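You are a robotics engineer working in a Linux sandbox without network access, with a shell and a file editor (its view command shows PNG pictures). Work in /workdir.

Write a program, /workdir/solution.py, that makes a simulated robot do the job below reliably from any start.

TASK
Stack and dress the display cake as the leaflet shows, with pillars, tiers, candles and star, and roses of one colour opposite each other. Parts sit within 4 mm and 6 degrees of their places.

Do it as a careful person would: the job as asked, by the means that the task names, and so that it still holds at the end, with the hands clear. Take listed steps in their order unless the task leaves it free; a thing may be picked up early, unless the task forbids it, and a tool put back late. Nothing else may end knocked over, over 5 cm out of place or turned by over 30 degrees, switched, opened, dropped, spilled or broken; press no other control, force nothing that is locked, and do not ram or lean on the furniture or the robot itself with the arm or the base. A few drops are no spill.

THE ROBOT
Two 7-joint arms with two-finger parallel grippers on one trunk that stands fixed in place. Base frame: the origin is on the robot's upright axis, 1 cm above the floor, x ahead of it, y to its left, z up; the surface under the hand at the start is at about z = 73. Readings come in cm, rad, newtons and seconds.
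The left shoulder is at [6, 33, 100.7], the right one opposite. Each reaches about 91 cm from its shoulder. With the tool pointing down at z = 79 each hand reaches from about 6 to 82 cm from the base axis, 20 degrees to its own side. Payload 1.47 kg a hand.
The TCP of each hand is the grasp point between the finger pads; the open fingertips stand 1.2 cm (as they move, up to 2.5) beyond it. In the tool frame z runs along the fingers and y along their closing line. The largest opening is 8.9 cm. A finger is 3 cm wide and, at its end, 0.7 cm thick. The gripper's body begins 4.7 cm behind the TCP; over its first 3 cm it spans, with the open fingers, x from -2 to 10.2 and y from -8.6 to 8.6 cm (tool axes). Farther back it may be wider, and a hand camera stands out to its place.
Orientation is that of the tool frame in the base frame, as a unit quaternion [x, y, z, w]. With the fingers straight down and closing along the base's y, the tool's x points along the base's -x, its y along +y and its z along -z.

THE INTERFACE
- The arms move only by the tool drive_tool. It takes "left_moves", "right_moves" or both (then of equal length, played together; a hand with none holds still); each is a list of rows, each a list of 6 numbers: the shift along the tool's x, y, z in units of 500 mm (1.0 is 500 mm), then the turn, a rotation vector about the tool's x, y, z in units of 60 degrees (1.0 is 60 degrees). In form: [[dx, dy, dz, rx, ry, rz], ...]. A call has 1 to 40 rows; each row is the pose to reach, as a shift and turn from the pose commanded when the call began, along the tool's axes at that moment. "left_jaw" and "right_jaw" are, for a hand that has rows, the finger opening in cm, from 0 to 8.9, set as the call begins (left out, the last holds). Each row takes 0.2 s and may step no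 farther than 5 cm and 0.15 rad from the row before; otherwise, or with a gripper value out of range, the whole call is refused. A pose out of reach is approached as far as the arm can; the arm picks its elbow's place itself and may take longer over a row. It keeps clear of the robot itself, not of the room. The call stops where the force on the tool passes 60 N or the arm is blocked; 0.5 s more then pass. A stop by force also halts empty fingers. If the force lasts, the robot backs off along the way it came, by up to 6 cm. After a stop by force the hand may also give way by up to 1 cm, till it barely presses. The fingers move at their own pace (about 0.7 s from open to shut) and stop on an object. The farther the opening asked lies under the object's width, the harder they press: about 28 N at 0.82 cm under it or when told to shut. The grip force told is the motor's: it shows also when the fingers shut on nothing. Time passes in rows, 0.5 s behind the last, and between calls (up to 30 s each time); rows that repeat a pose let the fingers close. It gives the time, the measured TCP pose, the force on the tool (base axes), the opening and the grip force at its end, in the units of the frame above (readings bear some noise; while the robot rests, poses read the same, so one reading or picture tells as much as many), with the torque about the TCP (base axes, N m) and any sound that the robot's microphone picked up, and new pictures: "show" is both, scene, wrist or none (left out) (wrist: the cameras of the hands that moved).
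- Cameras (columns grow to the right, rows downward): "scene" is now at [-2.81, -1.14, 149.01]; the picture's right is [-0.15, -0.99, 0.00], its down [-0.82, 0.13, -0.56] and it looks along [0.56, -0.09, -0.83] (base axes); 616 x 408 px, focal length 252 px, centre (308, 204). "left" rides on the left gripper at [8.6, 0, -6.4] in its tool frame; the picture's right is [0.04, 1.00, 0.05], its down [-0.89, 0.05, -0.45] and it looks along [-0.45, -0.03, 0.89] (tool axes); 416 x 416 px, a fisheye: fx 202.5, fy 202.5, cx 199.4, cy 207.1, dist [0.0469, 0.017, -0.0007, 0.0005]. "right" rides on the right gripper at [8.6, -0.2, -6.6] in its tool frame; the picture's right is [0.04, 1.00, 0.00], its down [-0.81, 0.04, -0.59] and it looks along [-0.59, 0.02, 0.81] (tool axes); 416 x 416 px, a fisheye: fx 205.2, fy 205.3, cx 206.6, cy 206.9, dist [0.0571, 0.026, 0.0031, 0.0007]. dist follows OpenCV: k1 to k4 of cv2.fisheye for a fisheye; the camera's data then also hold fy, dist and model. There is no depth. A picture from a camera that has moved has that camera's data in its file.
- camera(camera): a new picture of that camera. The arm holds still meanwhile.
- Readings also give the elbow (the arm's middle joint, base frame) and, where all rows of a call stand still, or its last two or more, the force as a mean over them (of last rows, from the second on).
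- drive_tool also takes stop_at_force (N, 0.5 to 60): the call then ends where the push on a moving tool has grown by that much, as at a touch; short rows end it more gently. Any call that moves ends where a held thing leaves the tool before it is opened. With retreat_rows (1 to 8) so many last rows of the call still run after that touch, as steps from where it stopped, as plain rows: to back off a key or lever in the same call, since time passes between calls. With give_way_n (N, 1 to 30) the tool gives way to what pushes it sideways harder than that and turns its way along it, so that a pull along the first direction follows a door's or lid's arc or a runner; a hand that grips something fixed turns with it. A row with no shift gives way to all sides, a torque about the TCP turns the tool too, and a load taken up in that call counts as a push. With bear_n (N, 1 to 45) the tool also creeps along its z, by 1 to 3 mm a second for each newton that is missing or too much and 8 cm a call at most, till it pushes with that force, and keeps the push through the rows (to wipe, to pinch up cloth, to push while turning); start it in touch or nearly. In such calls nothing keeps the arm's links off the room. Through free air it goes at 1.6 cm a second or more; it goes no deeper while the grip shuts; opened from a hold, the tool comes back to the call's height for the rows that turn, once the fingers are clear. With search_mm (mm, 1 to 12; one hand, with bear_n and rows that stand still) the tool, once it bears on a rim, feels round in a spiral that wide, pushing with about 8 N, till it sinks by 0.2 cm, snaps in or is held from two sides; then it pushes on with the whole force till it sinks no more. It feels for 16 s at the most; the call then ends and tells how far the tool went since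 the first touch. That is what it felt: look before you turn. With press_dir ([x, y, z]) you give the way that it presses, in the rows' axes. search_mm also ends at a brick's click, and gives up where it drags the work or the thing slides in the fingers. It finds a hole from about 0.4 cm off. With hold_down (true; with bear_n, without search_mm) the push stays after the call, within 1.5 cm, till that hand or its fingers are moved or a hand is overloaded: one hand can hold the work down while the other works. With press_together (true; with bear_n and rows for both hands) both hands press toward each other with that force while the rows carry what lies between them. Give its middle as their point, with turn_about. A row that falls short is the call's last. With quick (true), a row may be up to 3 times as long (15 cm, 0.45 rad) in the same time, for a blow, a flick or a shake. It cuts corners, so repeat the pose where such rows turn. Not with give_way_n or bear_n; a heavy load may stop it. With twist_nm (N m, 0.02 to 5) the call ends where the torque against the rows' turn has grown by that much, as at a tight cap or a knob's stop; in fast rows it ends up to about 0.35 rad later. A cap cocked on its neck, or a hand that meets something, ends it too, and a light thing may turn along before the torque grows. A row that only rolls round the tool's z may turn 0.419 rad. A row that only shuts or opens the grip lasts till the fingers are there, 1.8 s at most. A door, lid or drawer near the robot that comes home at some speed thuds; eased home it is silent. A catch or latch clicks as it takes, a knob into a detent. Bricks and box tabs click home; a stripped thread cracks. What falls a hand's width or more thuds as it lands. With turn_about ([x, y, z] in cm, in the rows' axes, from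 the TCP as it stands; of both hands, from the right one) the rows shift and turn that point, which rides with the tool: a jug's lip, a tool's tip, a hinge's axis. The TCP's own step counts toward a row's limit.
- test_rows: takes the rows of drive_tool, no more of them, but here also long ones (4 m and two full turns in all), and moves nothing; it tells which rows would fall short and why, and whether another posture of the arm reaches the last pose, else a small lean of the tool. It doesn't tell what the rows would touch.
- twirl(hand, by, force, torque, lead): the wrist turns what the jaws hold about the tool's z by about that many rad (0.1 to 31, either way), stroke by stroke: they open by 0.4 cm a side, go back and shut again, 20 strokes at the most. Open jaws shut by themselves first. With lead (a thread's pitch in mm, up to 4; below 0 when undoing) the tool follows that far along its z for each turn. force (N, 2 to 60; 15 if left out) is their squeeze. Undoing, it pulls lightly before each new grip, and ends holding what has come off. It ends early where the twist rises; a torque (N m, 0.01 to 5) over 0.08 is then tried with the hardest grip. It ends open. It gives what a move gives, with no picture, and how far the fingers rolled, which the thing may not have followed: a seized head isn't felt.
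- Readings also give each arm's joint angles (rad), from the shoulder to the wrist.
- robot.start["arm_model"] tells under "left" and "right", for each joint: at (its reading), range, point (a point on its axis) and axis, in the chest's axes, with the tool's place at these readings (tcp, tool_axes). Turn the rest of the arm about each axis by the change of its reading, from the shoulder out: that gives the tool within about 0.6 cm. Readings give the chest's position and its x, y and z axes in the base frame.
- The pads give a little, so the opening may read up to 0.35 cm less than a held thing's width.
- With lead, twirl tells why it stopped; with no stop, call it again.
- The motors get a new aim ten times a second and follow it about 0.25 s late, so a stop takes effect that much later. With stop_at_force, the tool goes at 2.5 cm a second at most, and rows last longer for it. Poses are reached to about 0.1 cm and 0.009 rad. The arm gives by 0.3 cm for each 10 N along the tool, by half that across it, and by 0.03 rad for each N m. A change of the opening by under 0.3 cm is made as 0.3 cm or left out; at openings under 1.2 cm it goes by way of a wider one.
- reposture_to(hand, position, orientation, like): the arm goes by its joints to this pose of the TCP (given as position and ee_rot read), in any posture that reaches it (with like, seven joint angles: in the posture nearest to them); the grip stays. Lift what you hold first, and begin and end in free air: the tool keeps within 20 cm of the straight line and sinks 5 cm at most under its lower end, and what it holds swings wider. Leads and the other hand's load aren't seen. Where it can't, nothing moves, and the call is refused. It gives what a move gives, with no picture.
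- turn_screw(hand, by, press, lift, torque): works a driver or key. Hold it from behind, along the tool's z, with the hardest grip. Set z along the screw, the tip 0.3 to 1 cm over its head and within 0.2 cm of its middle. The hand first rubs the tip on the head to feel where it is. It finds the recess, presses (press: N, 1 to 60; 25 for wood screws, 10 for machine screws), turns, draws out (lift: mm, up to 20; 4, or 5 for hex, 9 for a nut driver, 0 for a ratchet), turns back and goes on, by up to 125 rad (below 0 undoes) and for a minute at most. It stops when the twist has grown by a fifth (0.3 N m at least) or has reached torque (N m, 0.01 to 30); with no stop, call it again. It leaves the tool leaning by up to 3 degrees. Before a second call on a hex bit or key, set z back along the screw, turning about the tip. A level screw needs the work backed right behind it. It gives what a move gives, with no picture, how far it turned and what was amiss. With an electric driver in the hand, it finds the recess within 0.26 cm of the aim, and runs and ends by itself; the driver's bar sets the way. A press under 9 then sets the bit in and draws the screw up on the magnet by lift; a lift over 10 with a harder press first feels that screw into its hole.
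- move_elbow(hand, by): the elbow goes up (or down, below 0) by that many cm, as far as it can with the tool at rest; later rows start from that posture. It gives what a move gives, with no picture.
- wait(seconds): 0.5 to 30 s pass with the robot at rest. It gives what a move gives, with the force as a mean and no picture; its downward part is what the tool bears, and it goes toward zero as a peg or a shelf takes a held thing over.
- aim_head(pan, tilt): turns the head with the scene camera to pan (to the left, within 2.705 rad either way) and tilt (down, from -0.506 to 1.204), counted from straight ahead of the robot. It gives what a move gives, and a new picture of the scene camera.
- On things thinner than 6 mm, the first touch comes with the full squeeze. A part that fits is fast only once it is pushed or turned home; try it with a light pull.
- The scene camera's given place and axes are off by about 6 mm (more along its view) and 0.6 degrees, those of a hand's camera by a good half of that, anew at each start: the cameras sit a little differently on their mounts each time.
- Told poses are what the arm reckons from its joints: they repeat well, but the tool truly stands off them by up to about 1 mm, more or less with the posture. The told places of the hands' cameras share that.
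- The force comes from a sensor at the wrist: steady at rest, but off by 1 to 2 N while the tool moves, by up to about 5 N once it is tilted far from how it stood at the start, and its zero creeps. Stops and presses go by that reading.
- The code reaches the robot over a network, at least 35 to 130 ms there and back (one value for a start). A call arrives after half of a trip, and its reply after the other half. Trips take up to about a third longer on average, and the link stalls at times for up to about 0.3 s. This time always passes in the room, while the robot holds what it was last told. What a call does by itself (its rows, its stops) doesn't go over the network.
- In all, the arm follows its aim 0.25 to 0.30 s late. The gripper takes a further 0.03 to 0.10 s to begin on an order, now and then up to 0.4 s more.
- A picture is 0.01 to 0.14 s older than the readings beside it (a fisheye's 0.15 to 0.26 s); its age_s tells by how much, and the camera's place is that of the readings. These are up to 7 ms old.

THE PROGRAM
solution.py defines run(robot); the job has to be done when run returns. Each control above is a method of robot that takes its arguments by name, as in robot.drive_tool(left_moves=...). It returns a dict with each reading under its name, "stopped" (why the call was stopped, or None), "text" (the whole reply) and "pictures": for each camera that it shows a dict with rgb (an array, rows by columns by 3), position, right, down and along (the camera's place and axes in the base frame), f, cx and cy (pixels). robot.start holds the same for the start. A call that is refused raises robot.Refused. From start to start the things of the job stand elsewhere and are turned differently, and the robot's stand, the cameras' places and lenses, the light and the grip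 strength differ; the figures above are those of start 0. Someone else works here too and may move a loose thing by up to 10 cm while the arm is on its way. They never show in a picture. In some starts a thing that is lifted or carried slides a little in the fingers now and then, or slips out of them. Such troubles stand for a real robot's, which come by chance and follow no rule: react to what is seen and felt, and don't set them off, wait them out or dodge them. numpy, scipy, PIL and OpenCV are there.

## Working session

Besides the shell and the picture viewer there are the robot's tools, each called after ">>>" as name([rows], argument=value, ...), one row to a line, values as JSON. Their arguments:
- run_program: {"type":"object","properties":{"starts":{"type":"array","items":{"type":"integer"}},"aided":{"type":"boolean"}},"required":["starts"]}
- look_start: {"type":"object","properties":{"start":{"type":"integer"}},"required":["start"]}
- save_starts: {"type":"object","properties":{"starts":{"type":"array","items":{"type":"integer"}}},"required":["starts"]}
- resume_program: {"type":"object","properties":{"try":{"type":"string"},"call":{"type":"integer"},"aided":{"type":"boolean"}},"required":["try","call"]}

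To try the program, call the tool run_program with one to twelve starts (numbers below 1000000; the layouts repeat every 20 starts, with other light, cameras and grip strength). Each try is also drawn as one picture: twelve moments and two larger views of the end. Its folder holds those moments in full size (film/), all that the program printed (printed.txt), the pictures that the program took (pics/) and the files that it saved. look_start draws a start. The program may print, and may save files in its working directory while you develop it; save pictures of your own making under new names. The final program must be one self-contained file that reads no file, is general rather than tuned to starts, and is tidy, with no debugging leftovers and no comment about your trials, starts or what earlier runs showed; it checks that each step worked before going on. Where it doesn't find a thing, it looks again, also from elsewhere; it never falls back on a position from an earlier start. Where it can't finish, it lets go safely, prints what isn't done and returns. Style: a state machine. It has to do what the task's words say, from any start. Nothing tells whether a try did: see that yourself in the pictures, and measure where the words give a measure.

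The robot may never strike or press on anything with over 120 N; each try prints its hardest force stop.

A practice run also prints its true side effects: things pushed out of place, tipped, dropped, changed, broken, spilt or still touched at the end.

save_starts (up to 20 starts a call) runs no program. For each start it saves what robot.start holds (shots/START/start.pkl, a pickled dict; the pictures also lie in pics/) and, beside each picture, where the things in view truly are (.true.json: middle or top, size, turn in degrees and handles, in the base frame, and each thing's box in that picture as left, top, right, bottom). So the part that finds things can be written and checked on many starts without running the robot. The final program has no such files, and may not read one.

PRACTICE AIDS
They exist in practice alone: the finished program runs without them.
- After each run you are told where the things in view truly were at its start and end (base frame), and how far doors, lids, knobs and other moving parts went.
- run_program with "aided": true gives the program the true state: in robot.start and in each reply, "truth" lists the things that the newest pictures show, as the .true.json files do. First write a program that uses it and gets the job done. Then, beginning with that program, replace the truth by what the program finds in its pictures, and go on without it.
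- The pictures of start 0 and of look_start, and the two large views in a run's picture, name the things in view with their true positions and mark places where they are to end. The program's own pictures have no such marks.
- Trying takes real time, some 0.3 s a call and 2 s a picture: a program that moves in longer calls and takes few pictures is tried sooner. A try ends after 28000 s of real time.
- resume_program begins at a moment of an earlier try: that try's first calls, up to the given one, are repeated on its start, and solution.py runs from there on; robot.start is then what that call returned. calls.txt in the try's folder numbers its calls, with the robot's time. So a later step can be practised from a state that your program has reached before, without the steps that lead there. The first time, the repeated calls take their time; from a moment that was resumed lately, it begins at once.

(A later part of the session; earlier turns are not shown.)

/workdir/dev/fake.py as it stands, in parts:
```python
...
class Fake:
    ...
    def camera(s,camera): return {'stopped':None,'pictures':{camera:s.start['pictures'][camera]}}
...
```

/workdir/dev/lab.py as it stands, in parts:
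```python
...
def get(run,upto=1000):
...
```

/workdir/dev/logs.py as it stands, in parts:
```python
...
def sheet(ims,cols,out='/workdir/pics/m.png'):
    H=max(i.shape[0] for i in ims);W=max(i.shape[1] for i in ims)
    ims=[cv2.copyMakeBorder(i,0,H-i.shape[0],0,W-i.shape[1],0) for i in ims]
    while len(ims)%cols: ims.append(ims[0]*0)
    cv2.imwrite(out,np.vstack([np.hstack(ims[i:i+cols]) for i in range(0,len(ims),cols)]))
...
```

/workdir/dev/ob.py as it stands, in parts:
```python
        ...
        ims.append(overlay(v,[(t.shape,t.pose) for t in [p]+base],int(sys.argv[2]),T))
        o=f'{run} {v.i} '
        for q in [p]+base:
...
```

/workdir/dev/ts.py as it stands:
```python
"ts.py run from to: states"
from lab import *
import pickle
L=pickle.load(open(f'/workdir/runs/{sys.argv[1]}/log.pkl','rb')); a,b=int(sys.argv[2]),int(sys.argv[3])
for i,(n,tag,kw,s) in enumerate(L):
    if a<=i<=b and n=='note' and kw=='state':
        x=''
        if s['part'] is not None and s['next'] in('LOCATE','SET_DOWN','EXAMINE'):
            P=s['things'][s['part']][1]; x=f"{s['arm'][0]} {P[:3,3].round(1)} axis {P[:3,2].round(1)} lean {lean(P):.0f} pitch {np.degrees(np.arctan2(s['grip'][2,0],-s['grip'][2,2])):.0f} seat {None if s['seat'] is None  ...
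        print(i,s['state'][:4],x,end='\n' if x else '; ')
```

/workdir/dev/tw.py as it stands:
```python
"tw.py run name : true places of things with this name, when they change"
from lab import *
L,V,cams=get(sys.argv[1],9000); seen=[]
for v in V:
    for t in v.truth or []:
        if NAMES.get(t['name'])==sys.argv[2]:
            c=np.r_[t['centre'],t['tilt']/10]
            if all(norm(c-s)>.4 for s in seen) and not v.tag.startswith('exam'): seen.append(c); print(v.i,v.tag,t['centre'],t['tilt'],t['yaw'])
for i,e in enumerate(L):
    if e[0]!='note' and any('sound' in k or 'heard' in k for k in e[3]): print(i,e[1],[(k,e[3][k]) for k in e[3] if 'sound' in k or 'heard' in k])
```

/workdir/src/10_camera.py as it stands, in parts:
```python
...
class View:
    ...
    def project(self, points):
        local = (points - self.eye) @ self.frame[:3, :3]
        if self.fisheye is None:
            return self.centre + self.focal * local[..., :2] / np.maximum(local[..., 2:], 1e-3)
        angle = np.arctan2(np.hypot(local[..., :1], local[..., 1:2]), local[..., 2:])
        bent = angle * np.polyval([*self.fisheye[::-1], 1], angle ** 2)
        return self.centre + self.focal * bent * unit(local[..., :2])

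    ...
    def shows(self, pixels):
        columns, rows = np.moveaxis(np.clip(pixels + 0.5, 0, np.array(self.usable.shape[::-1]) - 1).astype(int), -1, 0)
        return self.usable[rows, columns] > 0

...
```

```bash
cd /workdir/dev && cat > t63.py <<'E'
"t63.py 'run:name:a:b' ... : close pictures of a fallen part"
from lab import *
ims=[]
for spec in sys.argv[1:]:
    run,a,b,x,y,z=spec.split(':'); a,b=int(a),int(b); c=np.array([x,y,z],float)
    L,V,cams=get(run,b); vs=[v for v in V if v.i>=a and v.shows(v.project(c[None]))[0]]
    vs=sorted(vs,key=lambda v:norm(v.eye-c))[:8:2]
    for v in vs:
        m=v.project(c[None])[0]; w=11*200/norm(v.eye-c); k=-150/w
        im=cv2.warpAffine((v.rgb*v.camera.gains)[...,::-1].astype(np.float32),np.array([[k,0,150-k*m[0]],[0,k,150-k*m[1]]]),(300,300),flags=cv2.INTER_CUBIC); im=(255*im.clip(0,1)**.7).astype(np.uint8)
        cv2.putText(im,f'{run} {v.i}',(3,12),0,0.4,(0,255,255),1); ims.append(im)
    del L,V
logs.sheet(ims,4)
E
python t63.py 031_start0:709:893:52.6:-18:73.7 031_start6:418:671:51.6:-26.7:75.6 031_start14:993:1331:48.7:4.1:81 031_start17:352:574:69.1:-14.2:84.4; python tw.py 031_start10 pillar | awk '$1>350 && $1<1000' | cut -c1-80 | awk 'NR%2' | head -30; python ts.py 031_start10 480 950
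```

```text
357 aim pillar [68.3, -32.5, 75.3] 91 -149.0
351 carry pillar [('heard', 'thud')]
483 SEAR ; 484 RECO ; 485 CHOO ; 588 SEAR ; 589 CHOO r [ 66.4 -28.6  75.6] axis [ 0.5 -0.9 -0. ] lean 92 pitch -105 seat None
595 LOCA ; 605 GRAS r [ 66.4 -28.6  80.5] axis [ 0.5 -0.9 -0. ] lean 92 pitch -105 seat None
610 SET_ ; 611 RECO ; 612 CHOO ; 675 SEAR ; 676 CHOO r [ 75.6 -29.9  75.6] axis [ 0.9 -0.5 -0. ] lean 91 pitch -120 seat None
682 LOCA ; 692 GRAS r [ 75.6 -29.9  80.4] axis [ 0.9 -0.5 -0. ] lean 91 pitch -120 seat None
697 SET_ ; 698 RECO ; 699 CHOO ; 762 SEAR ; 763 CHOO r [ 76.9 -28.6  75.6] axis [ 0.5 -0.9 -0. ] lean 91 pitch -120 seat None
769 LOCA ; 779 GRAS r [ 77.  -28.5  80.4] axis [ 0.5 -0.9 -0. ] lean 91 pitch -120 seat None
784 SET_ ; 785 RECO ; 786 CHOO ; 848 SEAR ; 849 CHOO r [ 76.7 -28.7  75.6] axis [ 0.5 -0.9 -0. ] lean 92 pitch -120 seat None
855 LOCA ; 865 GRAS r [ 76.8 -28.6  80.4] axis [ 0.5 -0.9 -0. ] lean 92 pitch -120 seat None
870 SET_ ; 871 RECO ; 872 CHOO ; 936 SEAR ; 937 CHOO r [ 81. -36.  76.] axis [-0.4  0.9 -0.1] lean 96 pitch -60 seat [63. -7.]
942 LOCA ; 949 GRAS ; 
```

View /workdir/pics/m.png

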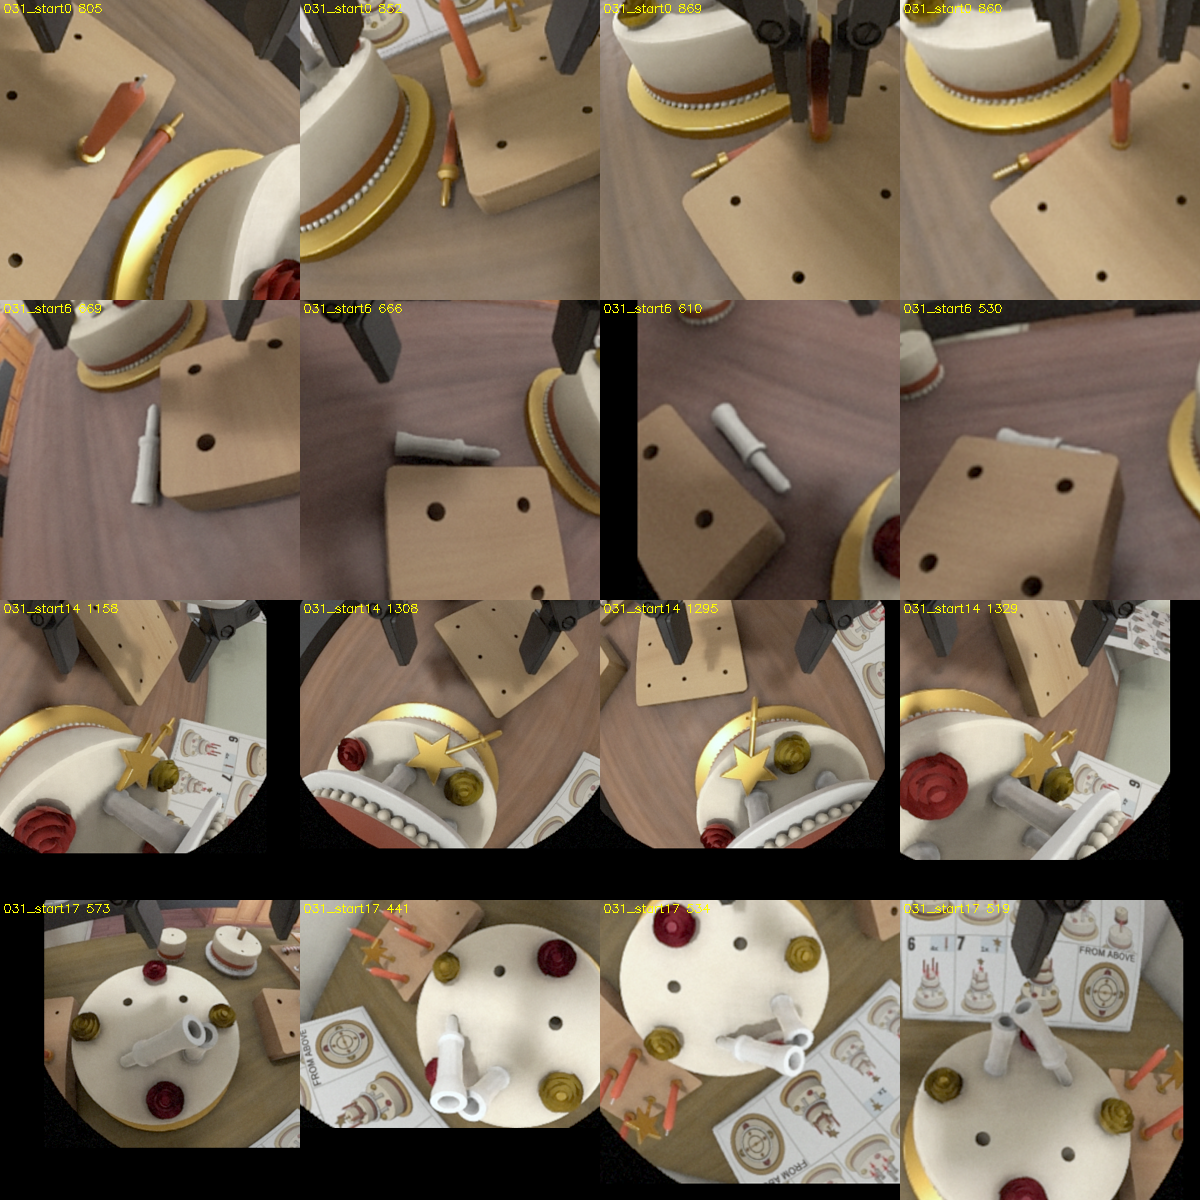

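```bash
cd /workdir && cat build.sh && wc -l src/*.py && cat src/60_job.py
```

```text
#!/bin/bash
# build.sh [extra dev files]
cd /workdir; cat src/*.py > solution.py
for f in "$@"; do cat dev/$f.py >> solution.py; done
python -c "import ast;ast.parse(open('/workdir/solution.py').read())"; wc -l solution.py
   106 src/00_head.py
    88 src/10_camera.py
   294 src/20_shapes.py
   102 src/25_fit.py
   169 src/27_find.py
   318 src/30_scene.py
   238 src/40_arm.py
   284 src/50_plan.py
   478 src/60_job.py
  2077 total
# --------------------------------------------------------------------------------------- job

CALIBRATION_AIMS = ((3, 0, 7), (7, 6, 10), (3, 0, 8.5), (7, -6, 10), (-1, 0, 16), (12, 0, 14), (2, 0, 7.5))
TOUCH = 3.5         # N at which a move toward the cake or a part is stopped
PATIENCE = 20       # troubles with one part after which the job is given up
STILL = 0.04        # cm a second under which a fallen rose counts as lying still
WAY_TIME, GRASP_TIME = 12.0, 5.8     # seconds that the hand takes to get over a part, and from there to take it
IN_PLACE = 0.3      # how far from its seat a part may be seen and count as home


@dataclass(eq=False)
class Seat:
    """The place of one part on the cake, and the part once it is there."""
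    step: int
    shape: Shape
    under: "Seat"
    local: np.ndarray
    part: Thing = None

    @property
    def pose(self):
        return (self.under.part or self.under).pose @ self.local

    def takes(self, part):
        return part.shape.name == self.shape.name

    def suits(self, where):
        """Whether a part at this pose is home. It cannot truly sit too low."""
        error = inv(self.pose) @ where
        return np.hypot(norm(error[:2, 3]), max(error[2, 3], 0)) < IN_PLACE and lean(error) < 6


def lay_out(cake, shapes, roses, angle):
    """The seats in the leaflet's order. The star and the first roses line up at the angle on the cake."""
    def in_hole(step, name, under, index):
        centre, _ = under.shape.holes[index]
        return Seat(step, shapes[name], under, shift(*(centre - shapes[name].peg * UP)) @ turn("z", angle))

    bottom = Seat(1, cake.shape, None, None, cake)
    seats = [in_hole(2, roses[(index + angle // 90) % 2], bottom, index) for index in range(4)]
    seats += [in_hole(3, "pillar", bottom, index) for index in range(4, 8)]
    rise = seats[-1].local[2, 3] + shapes["pillar"].deck - shapes["middle tier"].peg
    middle = Seat(4, shapes["middle tier"], bottom, shift(z=rise))
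    top = Seat(5, shapes["top tier"], middle, shift(z=middle.shape.deck))
    return seats + [middle, top, *(in_hole(6, "candle", middle, index) for index in range(4)), in_hole(7, "star", top, 0)]


def probe_offsets(spacing, count=33):
    """Places at which to feel for a hole, as shifts along and across the hand's view; the likeliest first."""
    along, across = grid(span(5, 1), span(3, 1))
    x, y = spacing * (along + across % 2 / 2), spacing * across * np.sqrt(0.75)
    return list(shift(x, y)[np.argsort(np.hypot(x, 1.7 * y), kind="stable")[:count]])


class State(Enum):
    OVERVIEW = auto()
    SURVEY = auto()
    CHOOSE = auto()
    INSPECT = auto()
    PURSUE = auto()
    SEARCH = auto()
    LOCATE = auto()
    GRASP = auto()
    EXAMINE = auto()
    CARRY = auto()
    AIM = auto()
    INSERT = auto()
    RELEASE = auto()
    VERIFY = auto()
    SET_DOWN = auto()
    RECOVER = auto()
    FINISH = auto()
    DONE = auto()


class Job:
    """The state machine. Each state is a method that does one step and gives the next state."""

    def __init__(self, robot):
        self.link = Link(robot)
        self.arms = [Arm(self.link, side) for side in ("left", "right")]
        self.head = Camera("scene", np.eye(4), np.ones(3))
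        self.scene = Scene([arm.pivots[1] for arm in self.arms])
        self.planner = Planner(self.arms, self.scene)
        self.seats = []
        self.troubles = 0               # since the last part went home
        self.inspected = 2              # the leaflet's step before which the cake was last found in order
        self.last_known = None          # where to begin looking for a lost part
        self.touched = False            # whether the held part has met the cake since it was last measured
        self.seat = self.part = self.grip = self.spin = self.held_view = self.probes = None

    def run(self):
        state = State.OVERVIEW
        while state is not State.DONE:
            state = self.step(state)

    def step(self, state):
        try:
            return getattr(self, state.name.lower())()
        except Trouble as trouble:
            print(f"{state.name.lower()}: {trouble}")
            self.troubles += 1
            return State.RECOVER if self.troubles < PATIENCE else State.FINISH

    # Helpers of the states.

    def views_of(self, arm, point, aims):
        """Pictures of a point from those viewpoints that the hand can get to."""
        self.planner.park(self.planner.other(arm), point)
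        views = []
        for tool in self.planner.viewpoints(arm, point, aims):
            with suppress(NoWay):
                self.planner.travel(arm, tool)
                if not arm.load:
                    arm.set_jaw(WIDE_OPEN)
                views.append(arm.look())
        return views

    def table_views(self, arm):
        """Pictures of this hand's side of the table; from other places after each trouble."""
        x, y, _ = self.scene.cake.middle
        side, sway = np.sign(arm.pivots[0, 1]), min(self.troubles, 3) * ring(2, 5)[2 * self.troubles % 5]
        spots = [(x + ahead, y - 4 + side * aside, self.scene.level) for ahead, aside in ((12, 26), (-3, 30), (-16, 20))]
        return [view for spot in spots for view in self.views_of(arm, spot + sway, [(1, 0, 20)])]

    def close_views(self, point):
        """Some pictures of a point from unlike sides, and from as near as there is room."""
        views = []
        for distance, arm in itertools.product((10, 18), self.arms[::1 if point[1] > 0 else -1]):
            if len(views) < 3:
                views += self.views_of(arm, point, [(2, 0, distance)] * 4)
        return views

    def glance(self, shape, point, distance):
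        """Where a picture from over the point shows a fallen rose; None if it does not."""
        for self.arm in (self.arm, self.planner.other(self.arm)):
            for view in self.views_of(self.arm, point, [(3, 0, distance)]):
                return self.scene.glimpse(shape, view, point, distance + PUSH)
        return None

    def foresee(self, rose, seconds):
        """From two pictures, set how fast a fallen rose slips along and where it will lie in so many seconds."""
        spots, times = [rose.middle], []
        for _ in range(2):
            self.arm.pause()
            view = self.arm.look()
            times.append(self.link.reading["clock"] - view.age)
            spots.append(self.scene.glimpse(rose.shape, view, spots[-1], PUSH))
            if spots[-1] is None:
                raise Trouble(f"the {rose.shape.name} is out of sight")
        self.last_known, drift = spots[2], (spots[2] - spots[1]) / (times[1] - times[0])
        rose.local = shift(*drift * seconds) @ lying_pose(rose.shape, spots[2], self.scene.level, view)
        rose.speed = norm(drift)

    def lose(self, thing):
        """Strike a thing off the list, so that it is searched for."""
        self.last_known = thing.middle
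        self.scene.forget(thing)
        for seat in self.seats:
            if seat.part not in self.scene.things:
                seat.part = None

    def confirm(self, part, keen=None):
        """Look at the part that is to be taken."""
        if not self.scene.track(part, [self.arm.look()], keen):
            self.planner.shunned.append((self.arm, self.arm.pose))
            self.lose(part.carrier if part.carrier and part.carrier.shape.name in HOLDERS.values() else part)
            raise Trouble(f"the {part.shape.name} is no longer where it was")

    def settle(self, part, seat, views):
        """List a part as the views show it at a seat: home, or loose and to be taken anew, or not at all."""
        where, score = seated_pose(part, views, self.scene.things)
        if score > SEEN:
            self.scene.things.append(part)
            if seat.suits(where):
                seat.part = part
            else:
                part.put(where, part.carrier)

    def tool_over_seat(self, height):
        return self.seat.pose @ shift(z=height) @ self.spin @ inv(self.part.local)

    def hover(self):
        return self.tool_over_seat(self.planner.hover_height(self.part, self.seat))

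    def let_go(self, where, carrier):
        arm, part = self.arm, self.arm.load
        arm.set_jaw(arm.slack_gap())
        part.put(where, carrier)
        arm.load, arm.way_out = None, arm.pose @ shift(z=-STAND_OFF)
        arm.back_out()

    # The states.

    def overview(self):
        """Find the cake, the leaflet and the wall from afar."""
        for arm in self.arms:
            arm.camera = Camera(arm.side, np.eye(4), np.ones(3))
            arm.tuck_in()
            self.planner.park(arm)
        self.link.call("aim_head", pan=-0.15 + 0.1 * wrapped(self.troubles, 3), tilt=0.92)
        self.scene.outline_room([arm.look() for arm in self.arms] + [self.link.look(self.head)])
        return State.SURVEY

    def survey(self):
        """Calibrate on the cake, list the parts and read the leaflet."""
        scene, views = self.scene, []
        for arm in self.arms:
            views += self.views_of(arm, scene.cake.middle, CALIBRATION_AIMS) + self.table_views(arm)
        scene.measure(views)
        scene.take_stock(scene.missing(), views)
        roses = read_leaflet(scene.leaflet, views, scene.things)
        across = 90 * round((90 - heading(scene.cake.pose)) / 90)
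        self.seats = lay_out(scene.cake, scene.shapes, roses, across)
        return State.CHOOSE

    def choose(self):
        """Pick the next seat, and the part, hand and grip for it."""
        if self.scene.missing():
            return State.PURSUE if set(self.scene.missing()) <= set(ROSES) and self.last_known is not None else State.SEARCH
        self.scene.close_list()
        vacant = [seat for seat in self.seats if seat.part is None]
        step = vacant[0].step if vacant else self.seats[-1].step + 1
        if vacant:
            seats = sorted((seat for seat in vacant if seat.step == step), key=lambda seat: -seat.pose[0, 3])
            loose = self.scene.others(*(seat.part for seat in self.seats))
            try:
                self.seat, self.part, self.arm, self.grip = self.planner.choose_errand(seats, loose)
            except NoWay:
                for fallen in [part for part in loose if lean(part.pose) > UPRIGHT]:
                    self.lose(fallen)
                raise
        if step != self.inspected:
            self.inspected = step
            return State.INSPECT
        return State.LOCATE if vacant else State.FINISH

    def inspect(self):
        """Look the cake over: where it stands, and that it still bears all that was put on."""
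        scene, arm = self.scene, self.arm
        tiers = [scene.cake] + [seat.part for seat in self.seats if seat.part and seat.shape.soft]
        views = self.views_of(arm, tiers[-1].middle, [(3, 0, 10)] * 2) if not arm.load else []
        views += self.views_of(arm, tiers[-1].middle, [(2, 0, 18)] * (4 - len(views)))
        scene.follow_cake(views)
        for part in [seat.part for seat in self.seats if seat.part]:
            if part in tiers:
                scene.track(part, views)
            if absent(part, views, scene.others(part)):
                self.lose(part)
                raise Trouble(f"the {part.shape.name} is not in its seat")
        return State.CARRY if arm.load else State.CHOOSE

    def pursue(self):
        """Go after a lost rose at once, for on its side it may be slipping away along the table."""
        scene, spot = self.scene, self.last_known
        shape = scene.shapes[scene.missing()[0]]
        for distance in (22, 8):
            spot = self.glance(shape, spot, distance)
            if spot is None:
                return State.SEARCH
        rose = Thing(shape, shift(*spot))
        self.foresee(rose, WAY_TIME + GRASP_TIME)
        if rose.speed < STILL:
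            return State.CHOOSE if scene.pick_out(shape.name, spot, self.close_views(spot)) else State.SEARCH
        scene.things.append(rose)
        scene.close_list()
        seats = [seat for seat in self.seats if seat.takes(rose) and not seat.part]
        self.seat, self.part, self.arm, self.grip = self.planner.choose_errand(seats, [rose])
        return State.LOCATE

    def search(self):
        """Look for what is missing: in a seat, standing as at the start, or anyhow. Roses topple easily."""
        scene, views = self.scene, []
        near = scene.cake.middle if self.last_known is None else self.last_known
        for arm in self.arms:
            views += self.views_of(arm, near, [(2, 0, 16)] * 2) + self.views_of(arm, scene.cake.middle, [(2, 0, 26)] * 2)
            views += self.table_views(arm)
        scene.follow_cake(views)
        for seat in self.seats:
            if seat.under.part and not seat.part and seat.shape.name in scene.missing():
                part = Thing(seat.shape, seat.local, seat.under.part)
                if seated_pose(part, views, scene.things)[1] > SEEN:
                    self.settle(part, seat, self.close_views(part.middle))
        scene.take_stock([name for name in scene.missing() if name not in ROSES], views)
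        for name in [] if set(scene.missing()) & set(HOLDERS.values()) else scene.missing():
            spots = scene.suspects(name, views, near)[:4]
            shape = scene.shapes[name]
            for spot in spots:
                scene.beware(spot, shape.radius + 1, spot[2] + shape.girth)
            if spots and not any(scene.pick_out(name, spot, self.close_views(spot)) for spot in spots):
                self.last_known = spots[0]
        if scene.missing():
            self.troubles += 3
            raise Trouble(f"not found: {', '.join(scene.missing())}")
        return State.CHOOSE

    def locate(self):
        """Bring the hand over the part and see just where that is."""
        arm, part, planner = self.arm, self.part, self.planner
        tool = part.pose @ self.grip @ shift(z=-STAND_OFF)
        planner.park(planner.other(arm), tool[:3, 3])
        arm.set_jaw(min(opening_for(part, self.grip), arm.read("finger_gap")))
        planner.travel(arm, tool)
        arm.set_jaw(opening_for(part, self.grip))
        if not part.speed:
            self.confirm(part)
            return State.GRASP
        self.foresee(part, GRASP_TIME)
        if not np.isfinite(planner.taking_costs([arm], part, self.grip[None])).all():
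            raise NoWay(f"no room to take the {part.shape.name}")
        return State.GRASP

    def grasp(self):
        """Go down, centre the fingers on the part, take it and lift it."""
        arm, part, shape = self.arm, self.part, self.part.shape
        arm.way_out = part.pose @ self.grip @ shift(z=-STAND_OFF)
        arm.glide(arm.way_out)
        if arm.glide(part.pose @ self.grip, 2.5, stop_at_force=2 * TOUCH):
            self.planner.shunned.append((arm, arm.pose))
            raise Trouble(f"the hand met something on its way to the {shape.name}")
        if not part.speed:
            self.confirm(part, keen=arm.pose[:3, 1])
            arm.glide(part.pose @ self.grip, 1.0)
        arm.take(shape)
        if not arm.holds(shape):
            self.planner.shunned.append((arm, arm.pose))
            raise Trouble(f"the fingers missed the {shape.name}")
        part.put(part.pose, arm)
        part.speed, arm.load, arm.way_out = 0.0, part, shift(z=shape.peg + 1.5) @ arm.pose
        self.held_view, self.touched, self.probes = arm.look(), False, probe_offsets(shape.catch)
        arm.back_out()
        if not self.seat:
            return State.SET_DOWN
        return State.EXAMINE if lean(part.pose) > UPRIGHT else State.CARRY

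    def examine(self):
        """Turn the part before the other hand's camera, to see how it sits in the fingers."""
        arm, other, part = self.arm, self.planner.other(self.arm), self.part
        watch, tools = self.planner.choose_showing(arm)
        self.planner.park(other)
        self.planner.travel(arm, tools[0])
        self.planner.travel(other, watch)
        views = []
        for tool in tools:
            with suppress(NoWay):
                self.planner.travel(arm, tool)
                views.append(arm.cover(other.look()))
                views[-1].told = inv(arm.pose) @ views[-1].told
        self.held_view, self.touched = arm.look(), False
        self.planner.park(other)
        local, score = shown_pose(part, views)
        if score < SEEN or not arm.holds(part.shape):
            raise Trouble(f"the {part.shape.name} is not to be seen in the fingers")
        if norm((local - part.local)[:3, 3]) > 0.7 * part.shape.catch:
            self.probes = probe_offsets(part.shape.catch, len(self.probes))
        part.local = local
        return State.CARRY

    def carry(self):
        """Bring the part over its seat."""
        self.spin = self.planner.choose_spin(self.arm, self.seat)
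        if self.spin is None:
            return State.SET_DOWN
        self.planner.park(self.planner.other(self.arm), self.hover()[:3, 3])
        self.planner.travel(self.arm, self.hover())
        return State.AIM

    def aim(self):
        """See just where the seat is, and whether the part has slid in the fingers."""
        arm, part, base = self.arm, self.part, self.seat.under.part
        view = arm.look()
        if not arm.holds(part.shape):
            raise Trouble(f"the {part.shape.name} has left the fingers")
        poor = part.shape.soft or unit(view.eye - base.middle)[2] < 0.5     # a view past a tier, or a grazing one
        if not self.scene.track(base, [view], np.zeros(3) if poor else None):
            self.inspected = None
            raise Trouble(f"the {base.shape.name} is no longer where it was")
        if unmoved(part, self.held_view, view):
            self.held_view = view
        else:
            slide = None if self.touched else slide_of(part, view)
            if slide is None:
                self.troubles += 1
                return State.EXAMINE
            if abs(slide) > 0.25:
                part.put(shift(z=slide) @ part.pose, arm)
        if not part.shape.soft:
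            part.put(trimmed_pose(part, view, self.scene.others(part)), arm)
        return State.INSERT

    def insert(self):
        """Lower the part into its seat by touch; where it meets the rim, try a little beside."""
        arm, part, shape = self.arm, self.part, self.part.shape
        drop = free_drop(shape, inv(part.local))
        offset = pad_frame(part) @ self.probes.pop(0) @ inv(pad_frame(part))
        arm.way_out = offset @ self.hover()
        arm.glide(arm.way_out, 3.0)
        unloaded = arm.read("contact_force")[2]
        for height, speed in (shape.peg + 0.35, 1.5), (shape.peg - 0.5, 0.3), (drop + 0.2, 1.0), (drop, 0.3):
            stopped = arm.glide(offset @ self.tool_over_seat(max(height, drop)), speed, stop_at_force=TOUCH)
            if stopped or arm.read("contact_force")[2] - unloaded > TOUCH / 2:
                break
        depth = shape.peg - (inv(self.seat.pose) @ part.pose)[2, 3]
        if depth > min(shape.entry, max(shape.peg - drop - 0.2, 0.28)) or not arm.holds(shape):
            return State.RELEASE
        self.touched = True
        arm.back_out()
        if not self.probes:
            raise Trouble(f"the {shape.name} does not go in")
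        return State.EXAMINE if depth < -0.3 or len(self.probes) % (4 if shape.wobble else 10) == 0 else State.AIM

    def release(self):
        self.seat.part = self.part
        self.let_go(self.seat.pose, self.seat.under.part)
        return State.VERIFY

    def verify(self):
        """See that the part has gone home; in doubt, look from more sides."""
        part, seat = self.part, self.seat
        where, score = seated_pose(part, [self.arm.look()], self.scene.others(part))
        if score < SEEN or not seat.suits(where):
            views = self.close_views(part.middle)
            self.lose(part)
            self.settle(part, seat, views)
        if seat.part is None:
            raise Trouble(f"the {part.shape.name} has not gone home")
        self.troubles, self.planner.shunned = 0, []
        return State.CHOOSE

    def set_down(self):
        """Lay the part on the table, to be taken anew."""
        arm = self.arm
        tool = self.planner.choose_rest(arm)
        self.planner.park(self.planner.other(arm), tool[:3, 3])
        self.planner.travel(arm, shift(z=2 * HOVER) @ tool)
        arm.glide(tool, 1.0, stop_at_force=TOUCH)
        self.let_go(self.part.pose, None)
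        self.lose(self.part)
        raise Trouble(f"the {self.part.shape.name} had to be set down")

    def recover(self):
        """Get the hand clear after a trouble, and go on from what it holds."""
        arm = self.arm
        if not self.seats:
            return State.OVERVIEW
        for rose in [thing for thing in self.scene.things if thing.speed]:
            self.scene.forget(rose)
        if arm.load and not arm.holds(arm.load.shape):
            self.lose(arm.load)
            arm.load = None
        if arm.way_out is not None and not arm.load:
            arm.set_jaw(max(self.part.shape.width + 1, arm.read("finger_gap")))
        arm.back_out()
        if not arm.load:
            return State.CHOOSE
        ready = self.seat and all(seat.part for seat in self.seats if seat.step < self.seat.step)
        if not ready or not self.probes or self.troubles % 4 == 0:
            return State.SET_DOWN
        return State.CARRY if self.inspected else State.INSPECT

    def finish(self):
        """Let go of anything still held, take the hands clear and tell what is not done."""
        with suppress(Trouble):
            self.recover()
        with suppress(Trouble):
            if self.arm.load:
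                self.set_down()
        for arm in self.arms:
            with suppress(Trouble):
                self.planner.park(arm)
        vacant = [seat.shape.name for seat in self.seats if seat.part is None] if self.seats else ["the whole job"]
        print("Not done: " + ", ".join(vacant) if vacant else "The cake is stacked and dressed.")
        return State.DONE


def run(robot):
    Job(robot).run()
```

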